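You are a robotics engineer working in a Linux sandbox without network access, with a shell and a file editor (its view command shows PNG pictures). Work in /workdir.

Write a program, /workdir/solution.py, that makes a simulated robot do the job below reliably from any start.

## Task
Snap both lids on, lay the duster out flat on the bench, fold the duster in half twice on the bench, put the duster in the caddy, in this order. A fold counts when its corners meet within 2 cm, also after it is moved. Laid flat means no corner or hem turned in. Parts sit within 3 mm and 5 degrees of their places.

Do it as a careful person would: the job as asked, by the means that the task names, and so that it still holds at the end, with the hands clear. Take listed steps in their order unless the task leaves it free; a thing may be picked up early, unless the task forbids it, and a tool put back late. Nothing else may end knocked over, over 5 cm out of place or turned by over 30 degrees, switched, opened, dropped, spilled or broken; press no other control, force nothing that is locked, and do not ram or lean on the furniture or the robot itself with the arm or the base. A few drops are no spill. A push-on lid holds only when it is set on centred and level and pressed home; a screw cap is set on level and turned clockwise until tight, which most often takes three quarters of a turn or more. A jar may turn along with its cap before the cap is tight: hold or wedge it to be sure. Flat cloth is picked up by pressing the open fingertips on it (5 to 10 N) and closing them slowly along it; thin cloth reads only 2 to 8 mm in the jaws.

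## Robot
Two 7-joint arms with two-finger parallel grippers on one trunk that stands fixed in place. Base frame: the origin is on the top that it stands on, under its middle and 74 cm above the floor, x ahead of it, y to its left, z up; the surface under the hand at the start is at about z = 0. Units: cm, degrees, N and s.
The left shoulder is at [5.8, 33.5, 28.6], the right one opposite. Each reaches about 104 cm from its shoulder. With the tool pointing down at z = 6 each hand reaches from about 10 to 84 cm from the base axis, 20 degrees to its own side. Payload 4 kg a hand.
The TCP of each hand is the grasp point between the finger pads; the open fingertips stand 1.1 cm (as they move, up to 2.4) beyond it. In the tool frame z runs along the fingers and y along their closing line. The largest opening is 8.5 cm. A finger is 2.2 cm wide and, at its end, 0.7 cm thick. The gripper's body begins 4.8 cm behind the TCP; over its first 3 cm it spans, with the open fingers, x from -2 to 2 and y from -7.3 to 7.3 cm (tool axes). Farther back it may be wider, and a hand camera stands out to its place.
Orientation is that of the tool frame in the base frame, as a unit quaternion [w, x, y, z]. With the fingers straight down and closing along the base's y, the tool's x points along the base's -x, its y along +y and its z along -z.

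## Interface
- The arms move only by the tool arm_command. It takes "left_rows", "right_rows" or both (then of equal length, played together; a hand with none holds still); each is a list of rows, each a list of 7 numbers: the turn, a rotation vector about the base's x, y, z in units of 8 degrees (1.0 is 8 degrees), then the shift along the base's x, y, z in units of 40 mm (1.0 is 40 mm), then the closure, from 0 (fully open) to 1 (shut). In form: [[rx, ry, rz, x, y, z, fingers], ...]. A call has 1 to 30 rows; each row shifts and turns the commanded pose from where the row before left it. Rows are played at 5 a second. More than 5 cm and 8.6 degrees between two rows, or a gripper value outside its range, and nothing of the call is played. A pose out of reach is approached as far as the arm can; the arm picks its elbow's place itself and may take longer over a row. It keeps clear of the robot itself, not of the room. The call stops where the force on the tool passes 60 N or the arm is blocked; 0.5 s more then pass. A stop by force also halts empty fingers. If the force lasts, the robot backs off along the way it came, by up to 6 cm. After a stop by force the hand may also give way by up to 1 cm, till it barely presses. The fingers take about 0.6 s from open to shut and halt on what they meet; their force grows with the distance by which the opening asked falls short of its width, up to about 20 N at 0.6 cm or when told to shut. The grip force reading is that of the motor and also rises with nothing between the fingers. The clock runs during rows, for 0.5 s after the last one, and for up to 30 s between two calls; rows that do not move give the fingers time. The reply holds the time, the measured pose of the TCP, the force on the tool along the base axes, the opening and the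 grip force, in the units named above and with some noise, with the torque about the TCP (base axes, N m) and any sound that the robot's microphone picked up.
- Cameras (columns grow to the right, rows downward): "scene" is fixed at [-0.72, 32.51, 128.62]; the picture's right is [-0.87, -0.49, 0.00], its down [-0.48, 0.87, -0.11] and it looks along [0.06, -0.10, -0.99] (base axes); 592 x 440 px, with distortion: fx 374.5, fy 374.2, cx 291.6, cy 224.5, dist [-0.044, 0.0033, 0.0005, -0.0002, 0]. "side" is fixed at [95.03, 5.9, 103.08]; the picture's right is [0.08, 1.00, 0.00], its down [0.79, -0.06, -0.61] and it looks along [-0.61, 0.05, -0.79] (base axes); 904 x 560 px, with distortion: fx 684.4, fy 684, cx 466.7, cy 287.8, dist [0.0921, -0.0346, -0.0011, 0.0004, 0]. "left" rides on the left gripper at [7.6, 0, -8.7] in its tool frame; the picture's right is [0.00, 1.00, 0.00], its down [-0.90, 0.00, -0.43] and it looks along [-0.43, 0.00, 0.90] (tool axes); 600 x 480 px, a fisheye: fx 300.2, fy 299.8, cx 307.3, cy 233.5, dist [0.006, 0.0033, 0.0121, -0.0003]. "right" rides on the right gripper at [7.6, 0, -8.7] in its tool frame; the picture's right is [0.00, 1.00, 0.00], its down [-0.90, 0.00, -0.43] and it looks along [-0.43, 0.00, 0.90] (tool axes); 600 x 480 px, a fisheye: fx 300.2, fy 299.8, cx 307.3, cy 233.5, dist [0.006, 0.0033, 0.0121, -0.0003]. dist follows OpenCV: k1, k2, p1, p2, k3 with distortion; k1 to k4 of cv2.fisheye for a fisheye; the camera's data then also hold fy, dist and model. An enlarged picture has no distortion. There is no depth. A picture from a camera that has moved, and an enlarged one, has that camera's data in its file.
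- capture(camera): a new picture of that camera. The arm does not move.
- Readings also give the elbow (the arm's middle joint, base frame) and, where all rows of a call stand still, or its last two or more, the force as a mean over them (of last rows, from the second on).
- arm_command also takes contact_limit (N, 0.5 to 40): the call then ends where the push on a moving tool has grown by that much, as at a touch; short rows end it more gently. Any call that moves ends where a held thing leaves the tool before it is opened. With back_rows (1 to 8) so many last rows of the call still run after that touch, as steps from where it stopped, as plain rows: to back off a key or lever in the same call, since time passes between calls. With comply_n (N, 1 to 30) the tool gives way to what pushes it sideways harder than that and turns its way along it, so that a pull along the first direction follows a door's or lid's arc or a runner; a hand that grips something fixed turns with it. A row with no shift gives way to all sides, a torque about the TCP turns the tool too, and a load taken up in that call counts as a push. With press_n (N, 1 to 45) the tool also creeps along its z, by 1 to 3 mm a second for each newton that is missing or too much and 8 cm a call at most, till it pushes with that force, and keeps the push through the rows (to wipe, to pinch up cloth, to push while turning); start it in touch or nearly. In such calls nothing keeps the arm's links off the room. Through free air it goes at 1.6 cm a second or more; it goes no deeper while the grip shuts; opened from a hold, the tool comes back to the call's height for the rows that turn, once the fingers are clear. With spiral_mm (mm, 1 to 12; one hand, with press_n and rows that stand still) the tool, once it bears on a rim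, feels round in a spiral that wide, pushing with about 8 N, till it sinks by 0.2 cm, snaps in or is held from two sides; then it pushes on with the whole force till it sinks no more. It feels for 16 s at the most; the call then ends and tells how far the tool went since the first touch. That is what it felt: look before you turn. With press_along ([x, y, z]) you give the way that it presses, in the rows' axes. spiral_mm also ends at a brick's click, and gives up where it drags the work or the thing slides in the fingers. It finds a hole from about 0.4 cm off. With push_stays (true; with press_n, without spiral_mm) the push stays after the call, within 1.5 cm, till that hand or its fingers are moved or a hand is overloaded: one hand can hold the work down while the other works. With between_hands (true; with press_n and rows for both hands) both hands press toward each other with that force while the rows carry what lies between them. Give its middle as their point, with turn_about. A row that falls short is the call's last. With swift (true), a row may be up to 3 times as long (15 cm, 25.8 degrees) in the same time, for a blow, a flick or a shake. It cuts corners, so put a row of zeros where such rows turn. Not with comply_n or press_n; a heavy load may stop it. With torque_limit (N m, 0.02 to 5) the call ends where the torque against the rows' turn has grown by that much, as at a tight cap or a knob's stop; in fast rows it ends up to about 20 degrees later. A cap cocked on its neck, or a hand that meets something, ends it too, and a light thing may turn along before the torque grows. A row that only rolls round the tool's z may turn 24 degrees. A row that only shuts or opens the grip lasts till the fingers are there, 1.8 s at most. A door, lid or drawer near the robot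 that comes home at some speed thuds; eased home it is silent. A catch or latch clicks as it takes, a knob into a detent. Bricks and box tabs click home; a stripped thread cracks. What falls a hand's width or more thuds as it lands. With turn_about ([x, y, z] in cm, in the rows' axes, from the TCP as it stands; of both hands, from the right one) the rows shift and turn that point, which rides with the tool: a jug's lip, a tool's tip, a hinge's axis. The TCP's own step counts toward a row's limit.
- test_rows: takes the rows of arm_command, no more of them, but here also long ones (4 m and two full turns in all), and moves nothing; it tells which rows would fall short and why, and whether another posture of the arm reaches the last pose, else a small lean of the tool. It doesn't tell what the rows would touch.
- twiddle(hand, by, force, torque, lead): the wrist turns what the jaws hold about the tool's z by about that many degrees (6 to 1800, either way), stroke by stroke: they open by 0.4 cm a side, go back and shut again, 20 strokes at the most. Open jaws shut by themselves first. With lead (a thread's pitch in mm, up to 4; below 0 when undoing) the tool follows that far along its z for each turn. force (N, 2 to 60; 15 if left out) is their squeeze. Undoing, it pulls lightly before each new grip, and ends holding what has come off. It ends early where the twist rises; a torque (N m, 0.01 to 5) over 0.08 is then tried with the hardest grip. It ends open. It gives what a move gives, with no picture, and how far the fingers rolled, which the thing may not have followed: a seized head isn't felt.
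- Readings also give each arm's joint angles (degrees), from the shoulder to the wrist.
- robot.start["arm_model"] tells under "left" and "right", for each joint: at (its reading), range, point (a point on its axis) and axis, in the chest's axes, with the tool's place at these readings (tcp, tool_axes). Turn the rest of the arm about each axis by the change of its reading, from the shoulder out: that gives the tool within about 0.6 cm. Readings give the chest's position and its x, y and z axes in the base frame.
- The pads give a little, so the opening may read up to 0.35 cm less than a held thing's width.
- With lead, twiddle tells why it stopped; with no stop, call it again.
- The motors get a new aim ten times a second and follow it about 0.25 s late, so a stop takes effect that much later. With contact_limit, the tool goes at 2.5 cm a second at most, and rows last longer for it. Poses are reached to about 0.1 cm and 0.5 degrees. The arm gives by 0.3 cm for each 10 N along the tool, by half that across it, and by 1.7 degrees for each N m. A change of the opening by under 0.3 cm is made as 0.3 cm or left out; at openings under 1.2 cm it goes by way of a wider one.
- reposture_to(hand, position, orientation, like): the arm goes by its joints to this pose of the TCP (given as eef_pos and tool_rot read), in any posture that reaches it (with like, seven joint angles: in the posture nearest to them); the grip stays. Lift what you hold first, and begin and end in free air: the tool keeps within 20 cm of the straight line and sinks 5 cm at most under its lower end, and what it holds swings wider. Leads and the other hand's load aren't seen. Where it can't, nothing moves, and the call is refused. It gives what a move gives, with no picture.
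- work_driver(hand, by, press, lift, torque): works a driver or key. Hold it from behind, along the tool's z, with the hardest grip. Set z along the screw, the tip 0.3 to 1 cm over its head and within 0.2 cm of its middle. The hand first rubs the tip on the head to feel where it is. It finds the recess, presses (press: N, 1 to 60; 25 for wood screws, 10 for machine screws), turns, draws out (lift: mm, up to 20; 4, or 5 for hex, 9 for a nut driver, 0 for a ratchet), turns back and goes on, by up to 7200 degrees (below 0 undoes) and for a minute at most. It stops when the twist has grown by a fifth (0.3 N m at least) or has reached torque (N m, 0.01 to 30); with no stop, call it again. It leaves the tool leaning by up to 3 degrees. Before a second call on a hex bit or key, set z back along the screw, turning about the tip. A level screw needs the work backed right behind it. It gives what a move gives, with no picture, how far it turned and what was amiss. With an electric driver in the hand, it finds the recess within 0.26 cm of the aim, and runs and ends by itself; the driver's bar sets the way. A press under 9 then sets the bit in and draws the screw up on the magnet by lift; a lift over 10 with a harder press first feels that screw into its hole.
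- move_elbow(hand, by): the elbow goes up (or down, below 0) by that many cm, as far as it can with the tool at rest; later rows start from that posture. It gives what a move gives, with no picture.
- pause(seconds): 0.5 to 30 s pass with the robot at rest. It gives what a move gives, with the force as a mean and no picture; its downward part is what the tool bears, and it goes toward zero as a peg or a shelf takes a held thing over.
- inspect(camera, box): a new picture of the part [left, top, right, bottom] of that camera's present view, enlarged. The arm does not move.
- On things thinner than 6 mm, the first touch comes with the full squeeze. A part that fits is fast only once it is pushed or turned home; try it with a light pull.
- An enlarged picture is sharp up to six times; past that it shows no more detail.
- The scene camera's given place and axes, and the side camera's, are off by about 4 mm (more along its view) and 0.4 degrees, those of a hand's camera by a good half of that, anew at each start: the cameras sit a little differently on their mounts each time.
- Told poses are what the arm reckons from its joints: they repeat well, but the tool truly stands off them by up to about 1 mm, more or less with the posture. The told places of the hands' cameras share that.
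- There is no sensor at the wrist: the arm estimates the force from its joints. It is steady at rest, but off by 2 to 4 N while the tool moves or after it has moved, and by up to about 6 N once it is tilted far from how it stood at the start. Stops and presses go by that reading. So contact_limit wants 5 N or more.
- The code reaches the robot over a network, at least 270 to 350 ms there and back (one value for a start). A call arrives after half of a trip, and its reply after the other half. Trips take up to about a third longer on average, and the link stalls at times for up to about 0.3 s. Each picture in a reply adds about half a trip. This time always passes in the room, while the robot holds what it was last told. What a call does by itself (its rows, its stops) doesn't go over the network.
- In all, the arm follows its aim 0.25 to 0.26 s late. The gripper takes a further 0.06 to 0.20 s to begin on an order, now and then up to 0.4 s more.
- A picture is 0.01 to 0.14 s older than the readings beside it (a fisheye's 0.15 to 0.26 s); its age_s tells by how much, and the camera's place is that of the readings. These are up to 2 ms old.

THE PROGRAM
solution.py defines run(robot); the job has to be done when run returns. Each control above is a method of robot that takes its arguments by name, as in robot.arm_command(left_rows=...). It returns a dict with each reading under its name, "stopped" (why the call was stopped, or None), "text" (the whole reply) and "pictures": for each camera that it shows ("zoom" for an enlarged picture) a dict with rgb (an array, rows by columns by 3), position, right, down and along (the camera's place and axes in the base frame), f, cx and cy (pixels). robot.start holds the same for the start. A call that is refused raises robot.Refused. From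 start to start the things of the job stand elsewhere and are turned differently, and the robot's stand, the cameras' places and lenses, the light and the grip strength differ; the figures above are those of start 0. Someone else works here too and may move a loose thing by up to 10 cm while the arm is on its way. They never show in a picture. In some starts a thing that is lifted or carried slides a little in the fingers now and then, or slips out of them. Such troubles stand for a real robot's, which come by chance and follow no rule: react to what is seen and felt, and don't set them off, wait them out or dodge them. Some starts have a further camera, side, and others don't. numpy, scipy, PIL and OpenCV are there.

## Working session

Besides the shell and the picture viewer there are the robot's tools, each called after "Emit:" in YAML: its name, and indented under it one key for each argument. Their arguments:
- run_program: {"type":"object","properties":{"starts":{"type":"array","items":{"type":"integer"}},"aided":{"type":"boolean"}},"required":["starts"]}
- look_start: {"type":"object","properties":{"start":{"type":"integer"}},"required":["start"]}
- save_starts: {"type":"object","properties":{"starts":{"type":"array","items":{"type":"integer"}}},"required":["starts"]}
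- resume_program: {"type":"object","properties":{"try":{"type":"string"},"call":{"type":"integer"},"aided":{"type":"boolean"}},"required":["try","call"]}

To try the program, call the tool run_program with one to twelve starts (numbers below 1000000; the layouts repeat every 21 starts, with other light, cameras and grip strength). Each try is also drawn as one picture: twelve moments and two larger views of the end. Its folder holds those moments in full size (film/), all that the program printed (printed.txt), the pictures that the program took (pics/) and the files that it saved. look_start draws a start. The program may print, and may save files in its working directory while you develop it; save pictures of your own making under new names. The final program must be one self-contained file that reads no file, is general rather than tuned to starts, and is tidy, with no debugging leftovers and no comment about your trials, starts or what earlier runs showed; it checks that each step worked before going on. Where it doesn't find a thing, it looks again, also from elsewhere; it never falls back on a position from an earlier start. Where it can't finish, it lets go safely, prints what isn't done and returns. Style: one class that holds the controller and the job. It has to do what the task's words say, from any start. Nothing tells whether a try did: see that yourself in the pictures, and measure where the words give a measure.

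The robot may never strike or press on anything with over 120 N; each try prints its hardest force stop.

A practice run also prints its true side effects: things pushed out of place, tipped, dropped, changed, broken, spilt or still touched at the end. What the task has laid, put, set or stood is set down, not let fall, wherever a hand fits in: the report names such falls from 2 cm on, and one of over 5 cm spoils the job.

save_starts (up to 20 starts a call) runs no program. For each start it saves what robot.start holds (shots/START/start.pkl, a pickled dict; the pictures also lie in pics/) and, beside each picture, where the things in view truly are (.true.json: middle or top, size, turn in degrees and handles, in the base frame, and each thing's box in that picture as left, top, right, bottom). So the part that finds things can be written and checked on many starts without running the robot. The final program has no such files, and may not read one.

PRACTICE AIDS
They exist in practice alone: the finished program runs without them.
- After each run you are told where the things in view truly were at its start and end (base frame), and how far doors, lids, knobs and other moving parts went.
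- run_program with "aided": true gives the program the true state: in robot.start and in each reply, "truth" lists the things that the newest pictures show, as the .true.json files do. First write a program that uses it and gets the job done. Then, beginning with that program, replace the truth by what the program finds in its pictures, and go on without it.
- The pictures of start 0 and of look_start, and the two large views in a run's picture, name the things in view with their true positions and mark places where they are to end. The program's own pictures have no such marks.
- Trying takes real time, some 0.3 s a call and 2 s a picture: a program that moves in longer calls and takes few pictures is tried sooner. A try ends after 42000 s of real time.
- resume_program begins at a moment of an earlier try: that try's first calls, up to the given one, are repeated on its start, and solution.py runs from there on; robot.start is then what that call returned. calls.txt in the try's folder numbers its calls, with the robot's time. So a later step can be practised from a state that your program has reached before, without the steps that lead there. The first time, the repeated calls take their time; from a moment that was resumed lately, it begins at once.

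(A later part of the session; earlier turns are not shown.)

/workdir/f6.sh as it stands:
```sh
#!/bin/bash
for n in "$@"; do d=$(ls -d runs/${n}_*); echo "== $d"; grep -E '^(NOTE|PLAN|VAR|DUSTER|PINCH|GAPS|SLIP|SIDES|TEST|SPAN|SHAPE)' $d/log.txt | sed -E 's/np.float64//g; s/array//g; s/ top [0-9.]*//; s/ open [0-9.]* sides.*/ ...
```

```bash
cd /workdir; cat src/cloth.py; cat src/caddy.py
```

```text
    # ------------------------------------------------------------------ handling cloth

    def park(self, hand, other=None):
        """An aim that keeps a hand out of the way; the right one goes far out when the other works on its side."""
        offset = [34.0, 12.0] if hand == 'left' else [32.0, 12.0] if other is None or other[1] > 4 else [56.0, 0.0]
        xy = self.shoulder[hand][:2] + offset
        return self.pose(hand, xy, 26.0, self.yaw_for(hand, xy, self.aim[hand][3]), None if self.holds(hand) else FULL_OPENING)

    def raised(self, height=15.0):
        """A leg that takes both hands straight up to at least this height."""
        return {hand: self.pose(hand, aim[:2], max(height, aim[2]), lean=aim[4:6]) for hand, aim in self.aim.items()}

    def above(self, aims, height=13.0):
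        return {hand: self.pose(hand, aims[hand][:2], height, aims[hand][3], aims[hand][6], aims[hand][4:6])
                for hand in HANDS if hand in aims}

    def approach(self, aims):
        """Legs that bring hands down to these aims from above; two hands turn well apart, and an idle one keeps out of the way."""
        idle = {hand: self.park(hand, aims[HANDS[hand == 'left']]) for hand in HANDS if hand not in aims}
        apart = np.zeros(7)
        if not idle:
            between = (aims['left'] - aims['right'])[:2]
            apart[:2] = unit(between) * np.clip(12.0 - np.linalg.norm(between) / 2, 0.0, 5.0)
        high = self.above({hand: aims[hand] + SIGN[hand] * apart for hand in HANDS if hand in aims}, 20.0)
        return [self.raised(), {**idle, **high}, self.above(aims, 9.0), {**aims, 'step': 3.0}]

    def see_cloth(self, near, height=0.2):
        """The duster's outline, seen from above."""
        for attempt in range(5):
            self.seen = self.look(near, 35 + 2 * attempt)
            if caddy_gone(self.seen, self.caddy):
                self.note('NOTE Caddy gone')  #DEV
                self.see_caddy()
            mask, whole = cloth_mask(self.seen, height)
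            if mask is None:
                near = np.array([38.0, (40.0, -18.0, 10.0, 25.0, 10.0)[attempt]])
                continue
            outline = outline_of(mask)
            if whole or attempt == 4:
                return outline
            near = (outline.min(0) + outline.max(0)) / 2
        raise RuntimeError('the duster was not found')

    def free_y(self, width):
        """The middle, across the bench, of a free lane of this width beside the caddy."""
        return max(width / 4, caddy_corners(self.caddy)[:, 1].max() + width / 2 + 3.0)

    def ground(self, spot):
        """The height of what lies under a spot, or None where fingers have no room."""
        along, across = np.abs(in_caddy(self.caddy, spot))
        if along > CADDY_SIZE[0] / 2 + 4.5 or across > CADDY_SIZE[1] / 2 + 4.5:
            return 0.0 if spot[0] < self.front_edge - 3.0 else None
        along, across = np.abs(in_caddy(self.caddy, spot) - TRAY_MIDDLE)
        return TRAY_FLOOR if along < TRAY_SIZE[0] / 2 - 4 and across < TRAY_SIZE[1] / 2 - 4 else None

    def press(self, hands, force):
        """Lower the fingertips the last bit, till each hand bears on what is under it with about this force."""
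        rest = {hand: self.force(hand)[2] for hand in hands}
        for _ in range(6):
            legs = {}
            for hand in hands:
                miss = force - (self.force(hand)[2] - rest[hand])
                if abs(miss) > 2.0:
                    legs[hand] = self.shifted(hand, z=-(0.4 if miss > force - 1.5 else np.clip(miss / 24, -0.5, 0.35)))
            if not legs:
                break
            self.move(legs)

    def slide(self, spots, pivot, goal, turn, yaw, height=0.7):
        """Slide the duster with open fingertips pressed on it at spots: it turns about a pivot, which goes to a goal."""
        yaws = {hand: self.yaw_for(hand, spot, yaw, 180, -180 - turn / 2) for hand, spot in spots.items()}
        legs = []
        for done in np.linspace(0, 1, 6 + int(abs(turn) / 10)):
            turned = turn * min(1.0, 1.3 * done)
            spin, middle = np.array([heading(turned), heading(turned + 90)]), pivot + (goal - pivot) * done ** 2
            places = {hand: (middle + (spot - pivot) @ spin, yaws[hand] + turned) for hand, spot in spots.items()}
            fingers = [xy + np.array([[1.1, 5.6], [-1.1, 5.6], [1.1, -5.6], [-1.1, -5.6]]) @ [heading(angle), heading(angle + 90)]
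                       for xy, angle in places.values()]
            legs.append(self.tip_poses(places, height, FULL_OPENING, stiffness=30.0) if caddy_gap(self.caddy, fingers) else None)
        if None in legs or not self.move(*self.approach(legs[0])):
            self.note('NOTE no slide', [leg is None for leg in legs])  #DEV
            return False
        self.press(list(spots), 5.0)
        sunk = {hand: self.aim[hand] - legs[0][hand] for hand in spots}
        slid = [{hand: leg[hand] + sunk[hand] for hand in spots} for leg in legs[1:]]
        return self.move(*slid, {'rows': 1}, {hand: slid[-1][hand] + [0, 0, 2.5, 0, 0, 0, 0] for hand in spots}, step=1.0)

    def sweeps(self, hands, openings, front):
        """Legs that set the fingers to these openings along the bench; only the one toward front moves."""
        legs = []
        for opening in openings:
            legs.append({})
            for hand in hands:
                was = self.aim[hand][6]
                rise = (tip_depth(opening) - tip_depth(was)) * up_of(self.aim[hand][4:6])
                legs[-1][hand] = self.shifted(hand, *(rise + [*(front * (opening - was) / 2), 0.0]), opening)
        return legs

    def pinch(self, plan):
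        """Press the open fingertips on the cloth, gather it slowly, shut and lift a little."""
        hands = list(plan['yaws'])
        if not self.move(*self.approach(plan['low'])):
            return False
        self.press(hands, 7.5)
        self.move(*self.sweeps(hands, [*np.linspace(PINCH, GATHERED, 6)[1:], 0.9, 0.5, 0.0], plan['front']), {'rows': 2})
        self.move({**{hand: self.shifted(hand, z=2.0) for hand in hands}, 'step': 1.0})
        self.du('pinched'); self.note('PINCH', {h: (int(np.linalg.norm(self.aim[h][4:6])), self.opening(h), self.reading[h + '_grip_force']) for h in hands})  #DEV
        return True

    def release(self, hands, front):
        """Open fingers that rest on the cloth, which smooths their pinch out, and rise."""
        legs = self.sweeps(hands, np.arange(GATHERED, PINCH + 0.8, 0.6), front)
        self.move(*legs, {**{hand: legs[-1][hand] + [0, 0, 3, 0, 0, 0, 0] for hand in hands}, 'step': 1.5})

    def track(self, plan, stages, span):
        """Legs that take a plan's hands, a span apart, through stages; or None if one is out of reach.

        A stage gives the point between the fingertips, the share of the turn done, the height,
        the pitch and the length of a row.
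        """
        legs = []
        for middle, done, height, pitch, step in stages:
            line = heading(plan['line'] + plan['turn'] * done)
            places = {hand: self.eased(hand, middle + SIGN[hand] * span / 2 * line, yaw + plan['swing'] * done)
                      for hand, yaw in plan['yaws'].items()}
            aims = self.tip_poses(places, height, 0.0, None, pitch, 0.2 if height > 3 else 1.5)
            if aims is None:
                return None
            legs.append({**aims, 'step': step})
        return legs

    def laying(self, plan, span, end, way, hang, brush, floor, pitch=0.0, pace=2.5):
        """Legs that draw hanging cloth down along a way, to end with the fingertips about end.

        Its lower edge first brushes over the ground, which turns that edge to the back. After that
        the hands still go farther ahead than down, so the cloth stays taut and takes no pleat.
        """
        stages = ((1.0 + hang + brush, 1.2 + hang, 0.0, 3.0), (1.0 + hang, hang - 1.8, 0.3, pace),
                  (2.3 + hang / 2, hang / 2 - 0.3, 0.8, pace), (3.5, 1.2, 1.0, pace), (0.0, 0.0, 1.0, pace / 2))
        return self.track(plan, [(end - back * way, 1.0, floor + height, pitch * share * way, step)
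                                 for back, height, share, step in stages], span)

    def routed(self, plan, start, lay, clearance=0.0):
        """A plan with the legs that lift cloth from start and lay it down (lay: the arguments of laying); or None."""
        legs = self.laying(plan, plan['span'], **lay)
        over = lay['end'] - (1.0 + lay['hang'] + lay['brush']) * lay['way']
        top = lay['floor'] + 2.2 + lay['hang'] + clearance
        stages = ((0.0, 0.45 * top), (0.0, 0.85 * top), (0.2, top), (0.45, top), (0.72, top), (1.0, top - clearance))
        lift = legs and self.track(plan, [(start + (over - start) * done, done, height, np.zeros(2), 3.0)
                                          for done, height in stages], plan['span'])
        if not lift:
            return None
        cost = plan['cost'] + 0.5 * max(leg['cost'] for leg in lift + legs) + legs[-1]['cost']
        return {**plan, 'lay': lay, 'lift': lift, 'legs': legs, 'cost': cost}

    def best_of(self, plans):
        """The cheapest of these plans that the robot finds in reach, or None."""
        for plan in sorted(filter(None, plans), key=lambda plan: plan['cost'])[:4]:
            if self.can_move(*self.approach(plan['low']), *plan['lift'], *plan['legs']):
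                self.note('PLAN cost', round(plan['cost']), 'line', round(plan['line']), 'turn', round(plan['turn']), 'swing', round(plan['swing']), 'span', round(plan['span'], 1), 'way', round(bearing(plan['lay']['way'])))  #DEV
                self.dump(self.seen, 'plan', [plan['low'][h][:2] for h in plan['yaws']], outline=self.outline)  #DEV
                return plan
        return None

    def carry(self, hands, legs):
        """Move with cloth in these hands. If one loses it or is stopped, lay it down and give False."""
        if None not in legs and self.move(*legs, holding=hands):
            return True
        self.note('SLIP', [hand for hand in hands if self.holds(hand)], [leg is None for leg in legs])  #DEV
        self.put_down()
        return False

    def put_down(self):
        """Lay what cloth is in the fingers down on the free part of the bench, and open them."""
        holding = [hand for hand in HANDS if self.holds(hand)]
        middle = np.array([38.0, self.free_y(SIDE)])
        if len(holding) == 2:
            now = middle_of(aim[:3] for aim in self.aim.values())
            stages = ([*now[:2], max(now[2], 24.0)], [*middle, max(now[2], 24.0)], [*middle, 4.0])
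            self.move(*({hand: self.shifted(hand, *(stage - now)) for hand in HANDS} for stage in stages))
        elif holding:
            hand, other = holding[0], HANDS[holding[0] == 'left']
            start, end = middle - [0.0, 12.0 * SIGN[hand]], middle + [0.0, 14.0 * SIGN[hand]]
            self.move(self.raised(20.0), {other: self.park(other, start)}, {hand: self.pose(hand, self.aim[hand][:2], 38.0)},
                      {hand: self.pose(hand, start, 38.0)}, {hand: self.pose(hand, end, 3.6)})
        self.move({hand: self.shifted(hand, opening=FULL_OPENING) for hand in HANDS}, {'rows': 5})

    def pull_taut(self, plan):
        """Draw the hands apart till the cloth between them is taut; gives the span to hold it at."""
        line = heading(plan['line'] + plan['turn'])
        before = (self.position('left') - self.position('right'))[:2] @ line
        room = max(4.0, 38.0 - plan['span'])
        self.move({hand: self.shifted(hand, *(SIGN[hand] * room / 2 * line)) for hand in HANDS},
                  step=0.45, holding=HANDS, contact_limit=5)
        span = plan['span'] + (self.position('left') - self.position('right'))[:2] @ line - before
        self.note('SPAN', round(plan['span'], 1), round(span, 1), self.force('left'), self.force('right'))  #DEV
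        return span - 0.8

CADDY_SIZE = np.array([27.0, 30.0])
TRAY_SIZE, TRAY_MIDDLE, TRAY_FLOOR = np.array([25.8, 21.6]), np.array([0.0, -3.6]), 0.6
CADDY_TOP, LIDS_TOP, SHELF_FROM, SHELF_TOP = 2.6, 5.4, 7.5, 2.2
TINS = np.array([[-3.6, 11.0], [3.6, 11.0]])
RIM_RADIUS, RIM_TOP = 1.71, 4.6
LID_RADIUS, LID_HEIGHT, LID_SEAT, LID_ASIDE = 2.25, 1.5, 4.0, 5.3


def in_caddy(caddy, xy):
    """A point in the frame of a caddy [x, y, yaw]: along its shelf, and toward the shelf."""
    return (np.asarray(xy) - caddy[:2]) @ np.array([heading(caddy[2]), heading(caddy[2] + 90)]).T


def from_caddy(caddy, local):
    return caddy[:2] + np.asarray(local) @ np.array([heading(caddy[2]), heading(caddy[2] + 90)])


def caddy_corners(caddy):
    return from_caddy(caddy, CADDY_SIZE / 2 * np.array([[1, 1], [-1, 1], [-1, -1], [1, -1]]))


def caddy_gap(caddy, xy):
    """How near the nearest of these points comes to a caddy."""
    return np.linalg.norm(np.maximum(np.abs(in_caddy(caddy, xy)) - CADDY_SIZE / 2, 0.0), axis=-1).min()


def tints(picture, height):
    """Top views of how much brighter, redder and greyer than the bench things are; nan where they are out of view."""
    colours, shown = top_view(picture, WORK_LOW, WORK_HIGH, height, CELL)
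    red, green, blue = np.moveaxis(np.log(cv2.GaussianBlur(colours, (0, 0), 0.7) + 4.0), -1, 0)
    wood = shown & (np.abs(red - blue - 0.6) < 0.35) & (red - green < 0.35) & (red > 4.0)
    return [np.where(shown, tint - np.median(tint[wood if wood.any() else shown]), np.nan) for tint in (red, red - green, blue - red)]


def bench_bounds(picture):
    """The x of the bench's front edge and the y of the wall on its right, where its wood gives way to grey; or None."""
    grey = np.maximum(tints(picture, 0.0)[2], 0.0)

    def first_step(rows):
        beyond = ndimage.uniform_filter1d(np.nan_to_num(rows), 10, axis=0, origin=-5)
        rises = np.where(np.isnan(rows[20:] + rows[:-20]), np.nan, beyond[10:-10] - beyond[:-20])
        rises = [np.percentile(row[~np.isnan(row)], 35) if (~np.isnan(row)).sum() > 100 else 0.0 for row in rises]
        return (np.argmax(rises) + 9.5) * CELL if max(rises) > 0.06 else None

    ahead = first_step(grey)
    if ahead is None:
        return None
    aside = first_step(grey[:int(ahead / CELL)].T[::-1])
    return WORK_LOW[0] + ahead, WORK_LOW[1] + (grey.shape[1] - 1) * CELL - aside if aside else -np.inf


def find_caddy(picture):
    """The middle of the reddish patch in a picture, or None; and the caddy [x, y, yaw] if that is all of it, or None."""
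    red = tints(picture, 0.6 * CADDY_TOP)[1]
    labels, count = ndimage.label(ndimage.binary_opening(red > 0.15, iterations=2))
    sizes = np.bincount(labels.ravel(), minlength=2)[1:] * CELL ** 2
    if sizes.max() < 60:
        return None, None
    points = np.argwhere(np.isin(labels, 1 + np.flatnonzero(sizes > 0.15 * sizes.max()))) * CELL + WORK_LOW
    middle, size, yaw = cv2.minAreaRect(points.astype(np.float32))
    if np.abs(np.sort(size) - CADDY_SIZE - 0.3).max() > 1.6:
        return np.array(middle), None
    caddies = [np.array([*middle, wrap(yaw + 90 * (size[0] > size[1]) + turn)]) for turn in (0, 180)]
    return np.array(middle), max(caddies, key=lambda caddy: sum(rim_near(picture, tin)[1] for tin in from_caddy(caddy, TINS)))


def caddy_gone(picture, caddy, doubt=35.0):
    """Whether a picture shows the caddy's red beside where it stood, or more bare bench there than is in doubt (cm2)."""
    bright, red, grey = tints(picture, 0.6 * CADDY_TOP)
    bare, reddish = ((np.abs(in_caddy(caddy, np.argwhere(mask) * CELL + WORK_LOW)) - CADDY_SIZE / 2).max(axis=1) for mask in
                     ((bright > -0.5) & (red < 0.1) & (np.abs(grey) < 0.2), ndimage.binary_opening(red > 0.15, iterations=4)))
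    return (bare < -1.0).sum() * CELL ** 2 > doubt or ((reddish > 1.5) & (reddish < 11.0)).sum() * CELL ** 2 > 20


def rim_near(picture, guess, reach=1.5):
    """The place near a guess where a tin's rim, or a lid on it, shows greyest; and how grey."""
    shifts = np.stack(np.meshgrid(*[np.arange(-reach, reach + 0.01, 0.1)] * 2), -1).reshape(-1, 2)
    greys = []
    for radius in (RIM_RADIUS + 0.1, RIM_RADIUS - 0.35):
        xy = guess + shifts[:, None] + radius * heading(np.arange(0, 360, 15.0)).T
        colours, shown = sample(picture, np.dstack([xy, np.full(xy.shape[:2], RIM_TOP)]))
        greys.append(np.where(shown, (colours[..., 2] + 4) / (colours[..., 0] + 4), 0.0).mean(1))
    best = np.argmax(greys[0] - 0.6 * greys[1])
    return guess + shifts[best], greys[0][best]


def fit_round(picture, guess, lid, reach=0.5):
    """Where a lid's foot, or else the mouth of a tin, lies near a guess (x, y, z); or None.

    Its known size tells how far it is from the camera.
    """
    outward, place = heading(np.arange(0, 360, 4.0)).T, np.array(guess, float)
    camera, radius = picture['position'], LID_RADIUS if lid else RIM_RADIUS
    for band in (reach, 0.5, 0.25, 0.2):
        offsets = np.arange(-band - 0.1, band + 0.1, 0.02)
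        spread = ((place[:2] + radius * outward - camera[:2]) * outward).sum(1)
        heights = place[2] + lid * LID_HEIGHT * (spread > 0)
        xy = place[:2] + (radius + offsets)[None, :, None] * outward[:, None]
        colours, shown = sample(picture, np.dstack([xy, np.broadcast_to(heights[:, None], xy.shape[:2])]))
        signal = colours @ ([2.0, 0.0, -1.0] if lid else [-0.8, 0.0, 2.0])
        response = ndimage.gaussian_filter1d(signal, 3.0, axis=1, order=1, mode='nearest')[:, 5:-5]
        strength = response.max(1) * shown.all(1)
        peaks = (response == ndimage.maximum_filter1d(response, 9, axis=1)) & (response >= (0.95 if lid else 0.4) * strength[:, None])
        found, good = offsets[5:-5][peaks.argmax(1)], strength > max(0.2 * np.percentile(strength, 80), 2.5)
        slopes = np.column_stack([outward, spread / (camera[2] - heights)])[good]
        if good.sum() < 25:
            return None
        fit = optimize.least_squares(lambda shift: np.r_[slopes @ shift - found[good], 0.15 * (shift[2] + place[2] - guess[2])],
                                     np.zeros(3), loss='cauchy', f_scale=band / 6)
        place += fit.x
    return place if (np.abs(fit.fun[:-1]) < 0.06).sum() > 25 else None


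def foot_height(caddy, xy):
    """The height at which a lid rests at this place."""
    local = in_caddy(caddy, xy)
    if (np.abs(local) > CADDY_SIZE / 2).any():
        return 0.0
    if np.linalg.norm(TINS - local, axis=1).min() < LID_RADIUS:
        return LID_SEAT
    return SHELF_TOP if local[1] > SHELF_FROM else TRAY_FLOOR


def find_lids(picture, caddy):
    """The feet (x, y, z) of the lids that a picture shows: grey discs with wood round them."""
    level, camera = SHELF_TOP + LID_HEIGHT / 2, picture['position']
    bright, _, grey = tints(picture, level)
    inside = ndimage.gaussian_filter(ndimage.distance_transform_edt((bright < -0.1) & (grey > 0.2)) * CELL, 2.0)
    lids = []
    for index in np.argwhere((inside == ndimage.maximum_filter(inside, 21)) & (np.abs(inside - 0.9 * LID_RADIUS) < 0.65)):
        ring = np.clip(index + (LID_RADIUS + 1.2) / CELL * heading(np.arange(0, 360, 10)).T, 0, np.array(grey.shape) - 1).astype(int)
        if (grey[tuple(ring.T)] < 0.15).mean() > 0.6:
            spot = index * CELL + WORK_LOW
            foot = foot_height(caddy, spot)
            lids.append(np.array([*(camera[:2] + (spot - camera[:2]) * (camera[2] - foot - LID_HEIGHT / 2) / (camera[2] - level)), foot]))
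    return lids
```

```bash
cd /workdir; cat src/lids.py; cat sm.sh; cat ms.py
```

```text
    # ------------------------------------------------------------------ looking round

    def look(self, near, height):
        """A picture that a hand takes from high above a place; the right one only once the wall beside it is known."""
        for hand in HANDS:
            self.straighten(hand)
        hand, other = HANDS[::-1] if near[1] < -8.0 and self.front_edge else HANDS
        spot = np.array([np.clip(near[0], 30, 44) + 0.5, np.clip(near[1], -33 if hand == 'right' else -18, 45)])
        above = self.pose(hand, spot, height, self.yaw_for(hand, spot, 180), None if self.holds(hand) else FULL_OPENING)
        self.move(self.raised(), {other: self.park(other, spot), hand: above}, {'rows': 2})
        self.resync(hand)
        self.resync(other)
        return self.picture(hand)

    def see_caddy(self):
        """Find the caddy anew; gives the picture that shows it."""
        near = np.array([42.0, -12.0]) if self.caddy is None else self.caddy[:2]
        for attempt in range(5):
            picture = self.look(near, 35 + 2 * attempt)
            middle, caddy = find_caddy(picture)
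            self.note('CADDY', None if caddy is None else (caddy - self.true_caddy()).round(1), 'true', self.true_caddy().round(1))  #DEV
            if caddy is not None:
                self.caddy = caddy
                return picture
            if self.caddy is not None and not caddy_gone(picture, self.caddy):
                return picture
            near = np.array([38.0, (30.0, -18.0, 10.0, 45.0, 10.0)[attempt]]) if middle is None else middle
        raise RuntimeError('the caddy was not found')

    def survey(self):
        """Find the caddy, the wall and the bench's front edge. The edge is first seen, then felt with shut fingers."""
        self.mount = {hand: mount_error(self.picture(hand), self.aim[hand]) for hand in HANDS}
        self.note('MOUNT', {h: v.round(2) for h, v in self.mount.items()})  #DEV
        picture = self.see_caddy()
        for attempt in range(4):
            bounds = bench_bounds(picture)
            if bounds:
                self.wall = min(bounds[1] + 1.4, caddy_corners(self.caddy)[:, 1].min())
                spot = np.array([bounds[0] + 3.0, self.free_y(SIDE) + 4 * attempt])
                aim = self.pose('left', spot, tip_depth(0.0) - 1.5, self.yaw_for('left', spot, 180), 0.0)
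                self.move(*self.approach({'left': aim}))
                self.move({'left': self.shifted('left', x=-4.0)}, step=0.2, contact_limit=6)
                edge, touched = self.position('left')[0] - 1.1, self.reading['stopped']
                self.note('EDGE seen', np.round(bounds, 2), 'felt', round(edge, 2), self.force('left'), 'wall', round(self.wall - self.true_wall(), 1))  #DEV
                self.move({'left': self.shifted('left', x=1.5)}, {'left': self.shifted('left', x=1.5, z=12.0)})
                if touched and abs(edge - bounds[0]) < 2.3:
                    self.front_edge = edge
                    return
            picture = self.look([44.0, 10.0 * attempt], 38.0)
        raise RuntimeError('the edge of the bench was not found')

    # ------------------------------------------------------------------ the lids

    def lid_aim(self, foot, tilt, yaw, aside):
        """The right hand's aim, turned nearest to yaw, that holds a lid with its foot at a place; or None.

        The hand must also reach a little higher up, and there so far aside as to bare that place to its camera.
        """
        yaws = self.azimuth('right', foot) - 180 + np.arange(-150, 151, 10)
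        aims = np.vstack([tip_aims(foot[:2], foot[2] + 0.35, turn, 2 * LID_RADIUS, [tilt], [0.0]) for turn in yaws])
        higher = aims + np.column_stack([*(aside * heading(yaws)), np.full(len(yaws), 3.0), np.zeros((len(yaws), 4))])
        aims = aims[self.in_reach('right', aims, 1.0) & self.in_reach('right', higher, 0.6)]
        return aims[np.argmin(np.abs(aims[:, 3] - yaw))] if len(aims) else None

    def seat_of(self, tin):
        return np.array([*from_caddy(self.caddy, TINS[tin]), LID_SEAT])

    def take_lid(self, foot, tin, askew):
        """Grip the lid at foot in a way that also serves at its tin. True if it is in the fingers."""
        for tilt in sorted(range(-32, 33, 4), key=abs):
            aim = self.lid_aim(foot, tilt, self.azimuth('right', foot) - 180 + askew, 0.0)
            seat = None if aim is None else self.lid_aim(self.seat_of(tin), tilt, aim[3], LID_ASIDE)
            if seat is not None and self.can_move(*self.approach({'right': aim}), {'right': seat}):
                break
        else:
            raise RuntimeError('a lid is out of reach')
        aim[6] = 2 * LID_RADIUS + 1.8
        self.move(*self.approach({'right': aim + [0, 0, 3.5, 0, 0, 0, 0]}), {'rows': 2})
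        picture = self.picture('right')
        seen = fit_round(picture, foot, True, 1.2)
        self.lid_note('over', picture, tilt=tilt, off=None if seen is None else seen - foot)  #DEV
        if seen is None or distance(seen, foot) > 2.0:
            return False
        aim[:2] += seen[:2] - foot[:2]
        if not self.move({'right': aim + [0, 0, 2.5, 0, 0, 0, 0]}, {'right': aim}, step=0.5, contact_limit=10):
            return False
        self.move({'right': self.shifted('right', opening=2 * LID_RADIUS - 1.0), 'rows': 4}, {'rows': 3})
        if abs(self.opening('right') - 2 * LID_RADIUS) < 0.3:
            return True
        self.leave_lid()
        return False

    def leave_lid(self):
        self.move({'right': self.shifted('right', opening=2 * LID_RADIUS + 1.4), 'rows': 3}, {'rows': 3})
        self.move({'right': self.shifted('right', z=3.5), 'step': 1.5})
        self.resync('right')

    def line_up(self, tin):
        """Carry the lid in the fingers to just above a tin. Gives the aim at which it will be seated, or None."""
        tilt = tilt_of(self.aim['right'])
        for _ in range(3):
            seat = self.seat_of(tin)
            aim = self.lid_aim(seat, tilt, self.aim['right'][3], LID_ASIDE)
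            if aim is None:
                return None
            aside = np.array([*(LID_ASIDE * heading(aim[3])), LIDS_TOP + 1.1 - LID_SEAT])
            beside = aim + [*aside, 0, 0, 0, 0]
            beside[6] = self.aim['right'][6]
            clear = self.shifted('right', z=max(0.0, beside[2] - self.aim['right'][2]))
            over = {**self.above({'right': beside}, clear[2]), 'left': self.park('left')}
            if not self.move({'right': clear}, over, {'right': beside}, {'rows': 3}, step=2.0, holding=['right']):
                return None
            picture = self.picture('right')
            lid = fit_round(picture, seat + aside, True, 0.9)
            rim = fit_round(picture, [*rim_near(picture, seat[:2])[0], RIM_TOP], False)
            self.lid_note('beside', picture, lid=None if lid is None else lid - seat - aside, rim=None if rim is None else rim - seat - [0, 0, 0.6])  #DEV
            if lid is not None and rim is not None:
                self.resync('right')
                aim = self.shifted('right', *(rim - lid + [0, 0, LID_SEAT - RIM_TOP]))
                aim[:2] += self.var['miss'] * heading(40 + 120 * tin)  #DEV
                return aim
            self.see_caddy()
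        return None

    def seat_lid(self, aim):
        """Lower the lid in the fingers to an aim; if it comes to bear on the rim, feel round for the seat. True if it sank in."""
        self.move({'right': aim + [0, 0, 1.8, 0, 0, 0, 0]}, {'right': aim + [0, 0, 1.1, 0, 0, 0, 0]}, {'rows': 2}, step=1.5)
        astray = aim[:2] - self.position('right')[:2]
        self.move({'right': self.shifted('right', *astray)}, {'right': self.shifted('right', *astray, -1.1)}, step=0.12, contact_limit=6)
        self.lid_note('down', None, astray=astray, short=self.position('right')[2] - aim[2])  #DEV
        if self.position('right')[2] > aim[2] + 0.3:
            self.move({'right': self.aim['right'], 'rows': 5}, press_n=11, spiral_mm=5, press_along=[0, 0, -1])
            self.resync('right')
            self.lid_note('spiral', None, short=self.position('right') - aim[:3])  #DEV
        return self.snapped or self.position('right')[2] < aim[2] + 0.32

    def press_home(self, force):
        """With the open fingers just above a lid that they have set on, shut them and press on its middle."""
        aim = self.aim['right']
        tilt = tilt_of(aim)
        middle = aim[:2] - up_of(aim[4:6])[:2] * (tip_depth(2 * LID_RADIUS) - 0.5) - np.clip(tilt / 4, -0.9, 0.9) * heading(aim[3])
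        above = tip_aims(middle, LIDS_TOP + 1.4, aim[3], 0.0, [tilt], [0.0])[0]
        self.move({'right': above, 'rows': 4}, {'rows': 2})
        self.move({'right': self.shifted('right', z=-1.8)}, step=0.15, contact_limit=6)
        proud = self.position('right')[2] - above[2] + 1.4
        self.lid_note('touch', None, proud=proud)  #DEV
        for push in (25, 45) if proud < 0.5 or force else ():
            if not self.snapped:
                self.move({'right': self.aim['right'], 'rows': 8}, press_n=push, press_along=[0, 0, -1])
                self.resync('right')
                self.lid_note('pressed', None, push=push, snap=self.snapped)  #DEV
        self.move({'right': self.shifted('right', z=4.0), 'step': 1.5})
        self.resync('right')

    def fit_lid(self, foot, tin, attempt):
        """Put the lid at foot on a tin and press it home. True if it snapped."""
        self.snapped = False
        if not self.take_lid(foot, tin, 50 * ((attempt + 1) % 3 - 1)):
            return False
        if not self.move({'right': self.shifted('right', z=1.0)}, step=0.2, contact_limit=9) and self.holds('right'):
            self.move({'right': self.shifted('right', z=-0.2)})
            self.leave_lid()
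            return foot[2] == LID_SEAT
        for _ in range(3):
            aim = self.line_up(tin) if self.holds('right') else None
            if aim is None:
                self.set_lid_down()
                return False
            if self.seat_lid(aim):
                break
        self.leave_lid()
        self.press_home(attempt > 1)
        return self.snapped

    def set_lid_down(self):
        """Set a lid that is still in the fingers down on the bench, beside the caddy."""
        if self.holds('right'):
            foot = np.array([self.front_edge - 11.0, self.free_y(0.0) + 4.0, 0.0])
            aim = self.lid_aim(foot, tilt_of(self.aim['right']), self.aim['right'][3], 0.0)
            aim = self.pose('right', foot, 2.6) if aim is None else np.array([*aim[:6], self.aim['right'][6]])
            self.move(*self.approach({'right': aim + [0, 0, 6.0, 0, 0, 0, 0]}))
            self.move({'right': aim - [0, 0, 0.4, 0, 0, 0, 0]}, step=0.3, contact_limit=6)
        self.leave_lid()

    def see_lids(self):
        """The feet of the lids; while fewer than two show, a hand looks from other places too."""
        pictures = itertools.chain([self.see_caddy()], (self.look([x, self.caddy[1] + aside], 40.0) for x, aside in ((44, -5), (28, 12), (40, 30))))
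        lids = []
        for picture in pictures:
            lids += [lid for lid in find_lids(picture, self.caddy)
                     if lid[0] > 12.0 and lid[1] > self.wall and all(distance(lid[:2], other[:2]) > 3.0 for other in lids)]
            self.lid_note('found', picture, lids=np.array(lids))  #DEV
            if len(lids) > 1:
                break
        return lids

    def close_tins(self):
        """Snap a lid on each tin that does not have one fast on it."""
        fast, attempts = self.lid_fast, [0, 0]
        while True:
            lids = self.see_lids()
            covers = [[distance(lid[:2], self.seat_of(tin)[:2]) < 1.5 for lid in lids] for tin in (0, 1)]
            open_tins = [tin for tin in (0, 1) if not (fast[tin] and any(covers[tin]))]
            if not open_tins:
                return
            tin = min(open_tins, key=attempts.__getitem__)
            if attempts[tin] == 6:
                raise RuntimeError('a lid is not on its tin')
            free = [lid for lid, taken in zip(lids, covers[1 - tin]) if not taken]
            if free:
                fast[tin] = self.fit_lid(min(free, key=lambda lid: distance(lid, self.seat_of(tin))), tin, attempts[tin])
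            attempts[tin] += 1
#!/bin/bash
# one line of spreading and one of folding for each start of a run
for d in $(ls -d runs/$1_start* | sort -V); do echo -n "${d##*start}:"; awk '
$1=="SHAPE"{printf " a%s", $4; if($4>880) printf "[%.1f,%.1f]", $6, $7}
$1=="SPAN"{printf "(%.0f)", $3} $1=="SLIP"{printf "!"} $1=="TEST"{printf "T"}
/^NOTE by hem/{printf "H"} /^NOTE draw back/{printf "B"} /^NOTE no/{printf "<no %s>", $3}
/^SIDES slid/{printf " s"} /^PINCH scoop/{gsub(/[][,]/,""); printf "{%s %s}", $4, (NF>5?$5:"")}
/^CHECK/{$1=""; printf " <<%s>>", $0} /^CADDY/{if(seen)printf " C"} $1=="SHAPE"{seen=1} /^NOTE near/{printf " t%s", $NF}
/^GAPS/{printf " %s=%s", $2, $NF} /^VAR caddy/{printf " lane%s %s", $(NF-2), ($NF=="True"?"one":"")}
/^NOTE [A-Z]/{$1=""; printf " <%s>", $0}' $d/log.txt; echo; done
import cv2, glob, sys, numpy as np
d, a, b = sys.argv[1], int(sys.argv[2]), int(sys.argv[3])
F = [f for f in sorted(glob.glob(f'/workdir/runs/{d}/v*.png'), key=lambda f: int(f.split('/v')[1].split('_')[0])) if 'corner' not in f][a:b]
I = []
for f in F:
    im = cv2.resize(cv2.imread(f), (300, 203), interpolation=cv2.INTER_AREA); cv2.putText(im, f.split('/')[-1][1:-4], (200, 195), 0, 0.5, (255, 255, 255), 1); I.append(im)
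while len(I) % 5: I.append(0 * I[0])
cv2.imwrite('/workdir/v/m.png', np.vstack([np.hstack(I[k:k + 5]) for k in range(0, len(I), 5)]))
```

```bash
cd /workdir; ./sm.sh 072 | sed 's/np.float64//g' | cut -c1-900; grep -E "^(DUSTER look|SHAPE)" runs/072_start47/log.txt | tail -40 | cut -c1-260
```

```text
42: a176 a386(16) a659(26) a770(25) a866(32) a887[0.8,3.0](33)! a305TTTT a313(17) a421(24) a865(34)! a286 a266 a314 a356(14) a592(27) a789(29) a866H{0.2 0.25} a993[0.5,0.6] s{0.2 0.2} t1.0 t1.0 fold1=0.4 << 1 0.82>> s{0.28 0.28} t2.0 t2.0 fold2=0.7 << 2 0.34>> C sTT{0.47 0.45} hang=0.9 laid=1.0 stow=0.5 << stow ((0.5), np.True_, array([16.1, 15.4, 15.7, 15.5]))>> C
43: a187 a456(29) a816H{0.19 0.19} a992[0.7,0.9] s{0.19 0.16} t1.0 t1.0 fold1=0.8 << 1 0.68>> s{0.29 0.29} t2.3 t2.5 fold2=0.9 << 2 0.31>> C s s{0.38 0.38} hang=0.5 laid=0.5 stow=0.7 << stow ((0.4), np.True_, array([16. , 15.5, 15.6, 15.5]))>> C
44: a216 a267(27) a286(16) a581T(26) a685(27) a879H{0.2 0.2} a986[0.5,0.4] s{0.2 0.2} t1.4 t1.0 fold1=1.2 << 1 0.39>> s{0.27 0.27} t2.7 t2.5 fold2=1.4 << 2 0.19>> C s{0.44 0.48} hang=1.2 laid=1.2 stow=1.1 << stow ((0.39), np.True_, array([16. , 15.7, 15.6, 15.3]))>> C
46: a204 a335 a359(15) a291(29) a653 a636H{0.2 0.24} a992[0.8,0.5] s{0.84 0.2} s{0.24 0.2} t3.4 t3.1 fold1=1.6 << 1 1.04>> s{0.28 0.28} t2.1 t2.3 fold2=1.6 << 2 0.76>> C sT{0.71 0.41} hang=1.7 laid=1.6 stow=1.7 << stow ((0.81), np.True_, array([15.6, 16.4, 15.5, 15.9]))>> C
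47: a176 a215 a433 a427(16) a381(28) a466 a325(21) a517(18) a644(28) a766(25) a829 a810(25) a746(23) a887[1.9,2.7]B<no slide> a886[1.9,2.9](28) a820H{0.0 0.2} a828B<no slide> a833 a361(15) a433(24) a693(22) a725(26) a720(28) a843H{0.2 0.2} a992[1.4,1.0]H{0.17 0.2} a995[1.2,0.8]H{0.2 0.25} a997[1.3,0.9]H{0.2 0.17} a993[1.2,0.9](29) a854(30) a754(29) a862H{0.2 0.2} a993[1.1,0.8]H{0.2 0.17} a998[1.2,0.8]H{0.2 0.2} a991[1.2,0.8]H{0.2 0.2} a999[1.2,0.8](29) a860(30) a765(29) a876H{0.2 0.2} a993[1.3,0.9]H{0.2 0.25} a996[1.2,0.8]H{0.2 0.2}
48: a204 a335 a317(34) a356(26) a703H{0.2 0.2} a986[0.7,0.6] s{0.2 0.2} t1.0 t1.5 fold1=0.5 << 1 0.62>> s{0.28 0.28} t2.4 t2.4 fold2=0.9 << 2 0.36>> C s{0.44 0.44} hang=0.9 laid=0.9 < Wall guard True> stow=0.8 << stow ((0.38), np.True_, array([15.4, 15.8, 15.6, 16. ]))>> C
50: a239 a344 a486(20) a434 a417B a496(37) a557 a322(18) a699 a691(27) a810(29) a759(31) a795(26) a835H{0.22 0.22} a994[1.7,1.4]H{0.22 0.22} a1001[0.9,0.7] s{0.22 0.22} t2.3 t1.7 fold1=1.6 << 1 0.85>> s{0.29 0.29} t2.4 t2.3 fold2=2.1 << 2 0.48>> C sTT{0.47 0.47} hang=0.9 laid=0.9 stow=1.7 << stow ((0.34), np.True_, array([15.6, 15.8, 15.5, 15.9]))>> C
52: a173 a435 a430 a433 a436 a430 a428 a442(16) a612(18) a547(26) a777(26) a825(26) a809 a763(25) a779(26) a794(26) a799(29) a794H{0.28 0.2} a888[0.6,3.2]H{0.28 0.0} a889[1.1,3.3]B a894[0.6,2.9] a862(27)! a306 a339(23) a705T(24) a663(26) a815H{0.2 0.2} a992[1.8,1.2]H{0.17 0.2} a1002[0.7,0.6] s{0.2 0.2} t1.0 t1.5 fold1=0.9 << 1 0.83>> s{0.28 0.28} t2.0 t2.0 fold2=1.0 << 2 0.45>> C s{0.39 0.45} hang=0.7 laid=0.8 stow=0.7 << stow ((0.41), np.True_, array([15.3, 15.9, 15.7, 16. ]))>> C
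56: a181 a483(31) a825H{0.19 0.16} a992[0.7,0.8] s{0.19 0.19} t1.1 t1.7 fold1=0.9 << 1 0.57>> s{0.29 0.32} t2.2 t2.1 fold2=0.7 << 2 0.36>> C sTTTTTTTTTTTTT{0.48 0.45} hang=0.6 laid=0.6 stow=0.6 << stow ((0.66), np.True_, array([15.9, 14.4, 15.7, 15.6]))>> C
57: a245 a271(15) a552(23) a803(29) a875H{0.17 0.21} a991[0.7,0.5] s{0.21 0.21} t1.0 t1.3 fold1=0.3 << 1 0.69>> s{0.24 0.28} t2.0 t2.0 fold2=0.6 << 2 0.51>> C s{0.38 0.45} hang=0.5 laid=0.5 stow=0.5 << stow ((0.57), np.True_, array([15.3, 15.7, 15.4, 16.2]))>> C
58: a195 a333 a373(21) a396B a392(38) a416(18) a647 a312(22) a342(38) a455(29) a429(25) a866(26) a866(26) a763(26) a672(27) a915[1.2,3.1](29) a846H{0.16 0.21} a993[0.7,0.6] s{0.16 0.16} t1.0 t1.0 fold1=1.1 << 1 0.74>> s{0.23 0.29} t2.4 t2.0 fold2=1.1 << 2 0.32>> C s{0.44 0.39} hang=1.0 laid=1.0 stow=1.3 << stow ((1.2), np.True_, array([13.4, 15.5, 16.2, 16.5]))>> C
60: a177 a508(16) a714(25) a794(26) a771(26) a782H{0.27 0.19} a892[0.7,3.0]H{0.27 0.15} a895[0.4,2.8](26) a831(26) a796(26) a767H{0.27 0.19} a888[0.5,3.3]H{0.23 0.19} a893[0.5,2.9](26) a758H{0.23 0.19} a886[0.6,3.0]H{0.23 0.15} a893[0.3,3.1](27) a831(29) a871H{0.19 0.19} a997[0.6,0.4] s{0.19 0.15} t1.4 t1.1 fold1=0.9 << 1 0.71>> s{0.23 0.23} t2.0 t2.1 fold2=1.6 << 2 0.58>> C s{0.46 0.49} hang=1.8 laid=1.8 stow=2.3 << stow ((0.72), np.True_, array([16.1, 14.3, 15.4, 15.2]))>> C
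DUSTER look own [[22.9, 26.3, 0.1], [31.8, 3.5, 0.5], [48.4, -1.3, 0.6], [49.0, 27.9, 1.1]] open 0.7 top 3.1 sides 24.5 17.3 29.2 26.2 diag 37.6 29.9
SHAPE 20 area 693 faults 0.8 13.91 misses 0 t 831.0
DUSTER look own [[51.3, 27.3, 0.1], [25.1, 24.0, 0.1], [23.4, 2.3, 0.9], [52.3, 4.4, 1.8]] open 0.74 top 3.0 sides 26.4 21.8 29.0 23.0 diag 37.5 33.6
SHAPE 21 area 725 faults 2.83 7.02 misses 0 t 868.6
DUSTER look own [[46.8, 34.1, 0.1], [47.6, 3.8, 2.8], [26.4, 1.3, 1.0], [26.7, 30.8, 2.9]] open 0.72 top 2.9 sides 30.4 21.4 29.6 20.6 diag 38.6 34.1
SHAPE 22 area 720 faults 1.87 8.42 misses 0 t 913.5
DUSTER look own [[27.8, 30.4, 3.0], [26.3, 2.0, 1.3], [52.6, -0.7, 0.5], [51.3, 30.5, 0.1]] open 0.85 top 3.0 sides 28.5 26.5 31.2 23.7 diag 39.9 37.9
SHAPE 23 area 843 faults 0.89 4.48 misses 0 t 958.6
DUSTER look own [[53.7, 32.7, 0.1], [52.7, 2.6, 0.9], [23.0, 0.0, 0.2], [22.4, 30.9, 0.8]] open 0.99 top 1.0 sides 30.1 29.8 30.9 31.4 diag 44.9 41.5
SHAPE 24 area 992 faults 1.38 0.99 misses 0 t 1015.2
DUSTER look own [[23.8, 31.4, 0.1], [25.9, 1.5, 0.1], [55.9, 0.1, 0.5], [55.3, 31.3, 0.1]] open 1.0 top 0.6 sides 30.0 30.0 31.2 31.5 diag 44.8 41.9
SHAPE 25 area 995 faults 1.25 0.84 misses 0 t 1074.6
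DUSTER look own [[53.8, 33.3, 0.1], [53.7, 3.0, 0.9], [23.6, 0.3, 0.1], [22.7, 31.2, 0.9]] open 1.0 top 0.9 sides 30.3 30.2 30.9 31.2 diag 44.7 41.9
SHAPE 26 area 997 faults 1.26 0.87 misses 0 t 1131.6
DUSTER look own [[23.5, 31.3, 0.1], [25.9, 1.5, 0.1], [55.7, 0.1, 0.5], [54.9, 31.2, 0.1]] open 1.0 top 0.7 sides 29.9 29.8 31.1 31.4 diag 44.8 41.5
SHAPE 27 area 993 faults 1.25 0.88 misses 0 t 1194.3
DUSTER look own [[52.1, 32.2, 0.1], [51.1, 1.9, 0.9], [29.2, -0.1, 0.9], [27.8, 30.9, 0.3]] open 0.86 top 1.9 sides 30.3 22.0 31.0 24.3 diag 39.6 37.2
SHAPE 28 area 854 faults 1.24 4.67 misses 0 t 1245.9
DUSTER look own [[47.9, 31.8, 0.1], [46.3, 1.5, 0.9], [27.3, 0.7, 0.1], [20.2, 29.2, 0.8]] open 0.76 top 2.1 sides 30.4 19.0 29.4 27.8 diag 37.3 38.1
SHAPE 29 area 754 faults 1.67 11.24 misses 0 t 1288.5
DUSTER look own [[27.7, 31.0, 0.3], [27.9, 1.3, 1.2], [52.5, 0.0, 0.4], [52.3, 31.3, 0.1]] open 0.88 top 2.0 sides 29.7 24.6 31.3 24.6 diag 39.7 38.7
SHAPE 30 area 862 faults 0.83 4.28 misses 0 t 1331.8
DUSTER look own [[55.0, 31.4, 0.1], [53.6, 1.3, 0.9], [23.6, 0.1, 0.2], [23.6, 31.3, 0.7]] open 1.0 top 0.9 sides 30.1 30.0 31.2 31.4 diag 44.3 42.4
SHAPE 31 area 993 faults 1.13 0.8 misses 0 t 1389.2
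DUSTER look own [[23.7, 31.3, 0.1], [25.7, 1.3, 0.1], [55.7, 0.2, 0.4], [55.5, 31.5, 0.1]] open 1.0 top 0.6 sides 30.1 30.0 31.3 31.8 diag 44.6 42.4
SHAPE 32 area 998 faults 1.16 0.78 misses 0 t 1444.6
DUSTER look own [[54.4, 32.4, 0.1], [53.5, 2.0, 0.9], [23.6, 0.0, 0.1], [23.0, 31.0, 0.9]] open 1.0 top 0.9 sides 30.4 30.0 31.0 31.4 diag 44.7 42.1
SHAPE 33 area 991 faults 1.18 0.82 misses 0 t 1505.3
DUSTER look own [[23.7, 31.3, 0.2], [25.8, 1.4, 0.1], [55.7, 0.4, 0.5], [55.5, 31.8, 0.1]] open 1.0 top 0.5 sides 30.0 29.9 31.4 31.8 diag 44.5 42.5
SHAPE 34 area 999 faults 1.17 0.84 misses 0 t 1563.4
DUSTER look own [[52.0, 32.3, 0.1], [51.2, 1.9, 0.9], [28.7, 0.2, 0.7], [28.0, 31.3, 0.4]] open 0.87 top 1.6 sides 30.4 22.6 31.1 24.0 diag 39.7 37.5
SHAPE 35 area 860 faults 1.2 4.11 misses 0 t 1610.4
DUSTER look own [[47.8, 31.7, 0.1], [46.6, 1.5, 0.9], [24.5, -0.2, 0.3], [24.4, 29.1, 1.0]] open 0.77 top 1.4 sides 30.2 22.2 29.3 23.6 diag 39.5 35.4
SHAPE 36 area 765 faults 2.18 7.64 misses 0 t 1656.8
DUSTER look own [[27.7, 31.3, 0.3], [26.7, 1.6, 1.1], [52.6, 0.0, 0.3], [51.8, 31.3, 0.1]] open 0.89 top 1.5 sides 29.7 26.0 31.3 24.1 diag 40.0 38.9
SHAPE 37 area 876 faults 0.72 3.22 misses 0 t 1699.7
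DUSTER look own [[53.7, 32.9, 0.1], [53.3, 2.7, 0.8], [23.4, 0.1, 0.3], [22.4, 30.7, 0.9]] open 0.99 top 0.9 sides 30.2 30.0 30.6 31.4 diag 44.7 41.7
SHAPE 38 area 993 faults 1.26 0.86 misses 0 t 1763.5
DUSTER look own [[22.1, 32.1, 0.1], [24.2, 2.6, 0.1], [54.5, 1.4, 0.3], [53.7, 32.7, 0.1]] open 1.0 top 0.8 sides 29.6 30.3 31.3 31.6 diag 44.6 42.1
SHAPE 39 area 996 faults 1.18 0.83 misses 0 t 1819.9
```

```bash
cd /workdir; cat src/y8.py; cat src/y7.py; grep -nE "^(MOUNT|EDGE|CADDY)" runs/072_start47/log.txt | cut -c1-200; grep -n "" runs/072_start47/calls.txt | awk -F'[ ,]+' '{print}' | grep -E "101[0-9]\.|102[0-9]\." | head
```

```text
    var = dict(miss=0.0)
    def work(self):
        import os
        start = int(os.path.basename(os.getcwd()).split('start')[1])
        self.var['miss'] = {0: 0.15, 2: 0.3, 9: 0.2}.get(start, 0.0)
        self.survey()
        self.close_tins()
        self.note('DONE', self.reading['clock'])


def run(robot):
    try:
        Job(robot).work()
    except RuntimeError as error:
        print(error)

    var = dict(tries=20, corner=1.0, hem=1.1, one=False, skip=0, shift=0.0, lead=2.0, pat=0.15, patall=False, film=False, stow=True,
               iron=((-0.3, 1.8), (2.2, 2.2), (2.4, 3.5), (2.4, 5.0)),
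               arc=((0.03, 2.0, 20), (0.15, 6.5, 0), (0.3, 11.0, -30), (0.5, 12.0, -30), (0.88, 4.5, -20)))
    def work(self):
        import os
        n = int(os.path.basename(os.getcwd())[:3])
        V = self.var; V.update(VARS.get(n, {})); self.note('VAR', VARS.get(n))
        self.filming = V['film']; globals()['OVERHANG'] = V.get('ov', OVERHANG)
        self.truth = self.robot.start['truth']; self.front_edge = 55.5
        if not self.things('caddy') or not self.things('bench'): self.picture('scene')
        self.caddy = self.true_caddy() + [0, V['shift'], 0]; self.wall = self.true_wall()
        if V['one'] is None: V['one'] = bool(int(os.path.basename(os.getcwd()).split('start')[1]) % 2)
        self.note('VAR caddy', self.caddy.round(1), 'lane', round(self.free_y(SIDE), 1), 'one', V['one'])
        near = np.array(self.things('duster')[0]['centre'][:2]) if self.things('duster') else np.array([34., 0])
        outline = self.spread(near) if V['skip'] == 0 else self.see_cloth(near, 0.3)
        if V['patall']:
            c = self.du('before'); o = np.argsort(c[:, 0]); mid = c[:, :2].mean(0)
            for pair in (o[:2], o[2:]):
                pair = pair[np.argsort(-c[pair, 1])]
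                spots = {h: c[k, :2] + 0.8 * unit(mid - c[k, :2]) for h, k in zip(HANDS, pair)}
                low = self.tip_poses({h: (spots[h], self.yaw_for(h, spots[h], -90 * SIGN[h])) for h in HANDS}, 0.5, 0.0, stiffness=1.0)
                self.move(*self.approach(low)); self.press(HANDS, 8.0); self.move({'left': self.aim['left'], 'rows': 10}); self.du('pressed')
                self.move(self.raised(6)); self.du('lifted')
            outline = self.see_cloth(near); self.du('after')
        for layers in (1, 2)[max(0, V['skip'] - 1):]:
            outline = self.fold(outline, layers)
            if outline is None: raise RuntimeError('fold failed')
        if V['shift'] or not V['stow']: return
        self.stow(outline)

VARS = {64: dict(skip=2, film=True), 65: dict(skip=2, ov=2.1), 66: dict(skip=2, ov=3.1)}

def run(robot):
    try:
        Job(robot).work()
    except RuntimeError as error:
        print(error)
2:MOUNT {'left': array([-0.04,  0.08, -0.16]), 'right': array([0.16, 0.1 , 0.13])}
4:CADDY [ 0.  -0.1 -0. ] true [ 29.4 -17.1 -92. ]
7:EDGE seen [ 56.52 -46.78] felt 56.56 [-0.4  0.2 -1. ] wall -0.1
10:CADDY [-0.1  0.1  0.2] true [ 29.4 -17.1 -92. ]
31:CADDY [-0.1  0.1  0.1] true [ 29.4 -17.1 -92. ]
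52:CADDY [-0.1  0.1  0.1] true [ 29.4 -17.1 -92. ]
364:364 1010.9 s arm_command
365:365 1015.2 s arm_command
366:366 1015.5 s capture
367:367 1020.5 s arm_command
368:368 1021.7 s arm_command
369:369 1022.8 s arm_command
370:370 1023.9 s arm_command
371:371 1025.0 s arm_command
372:372 1028.1 s arm_command
```

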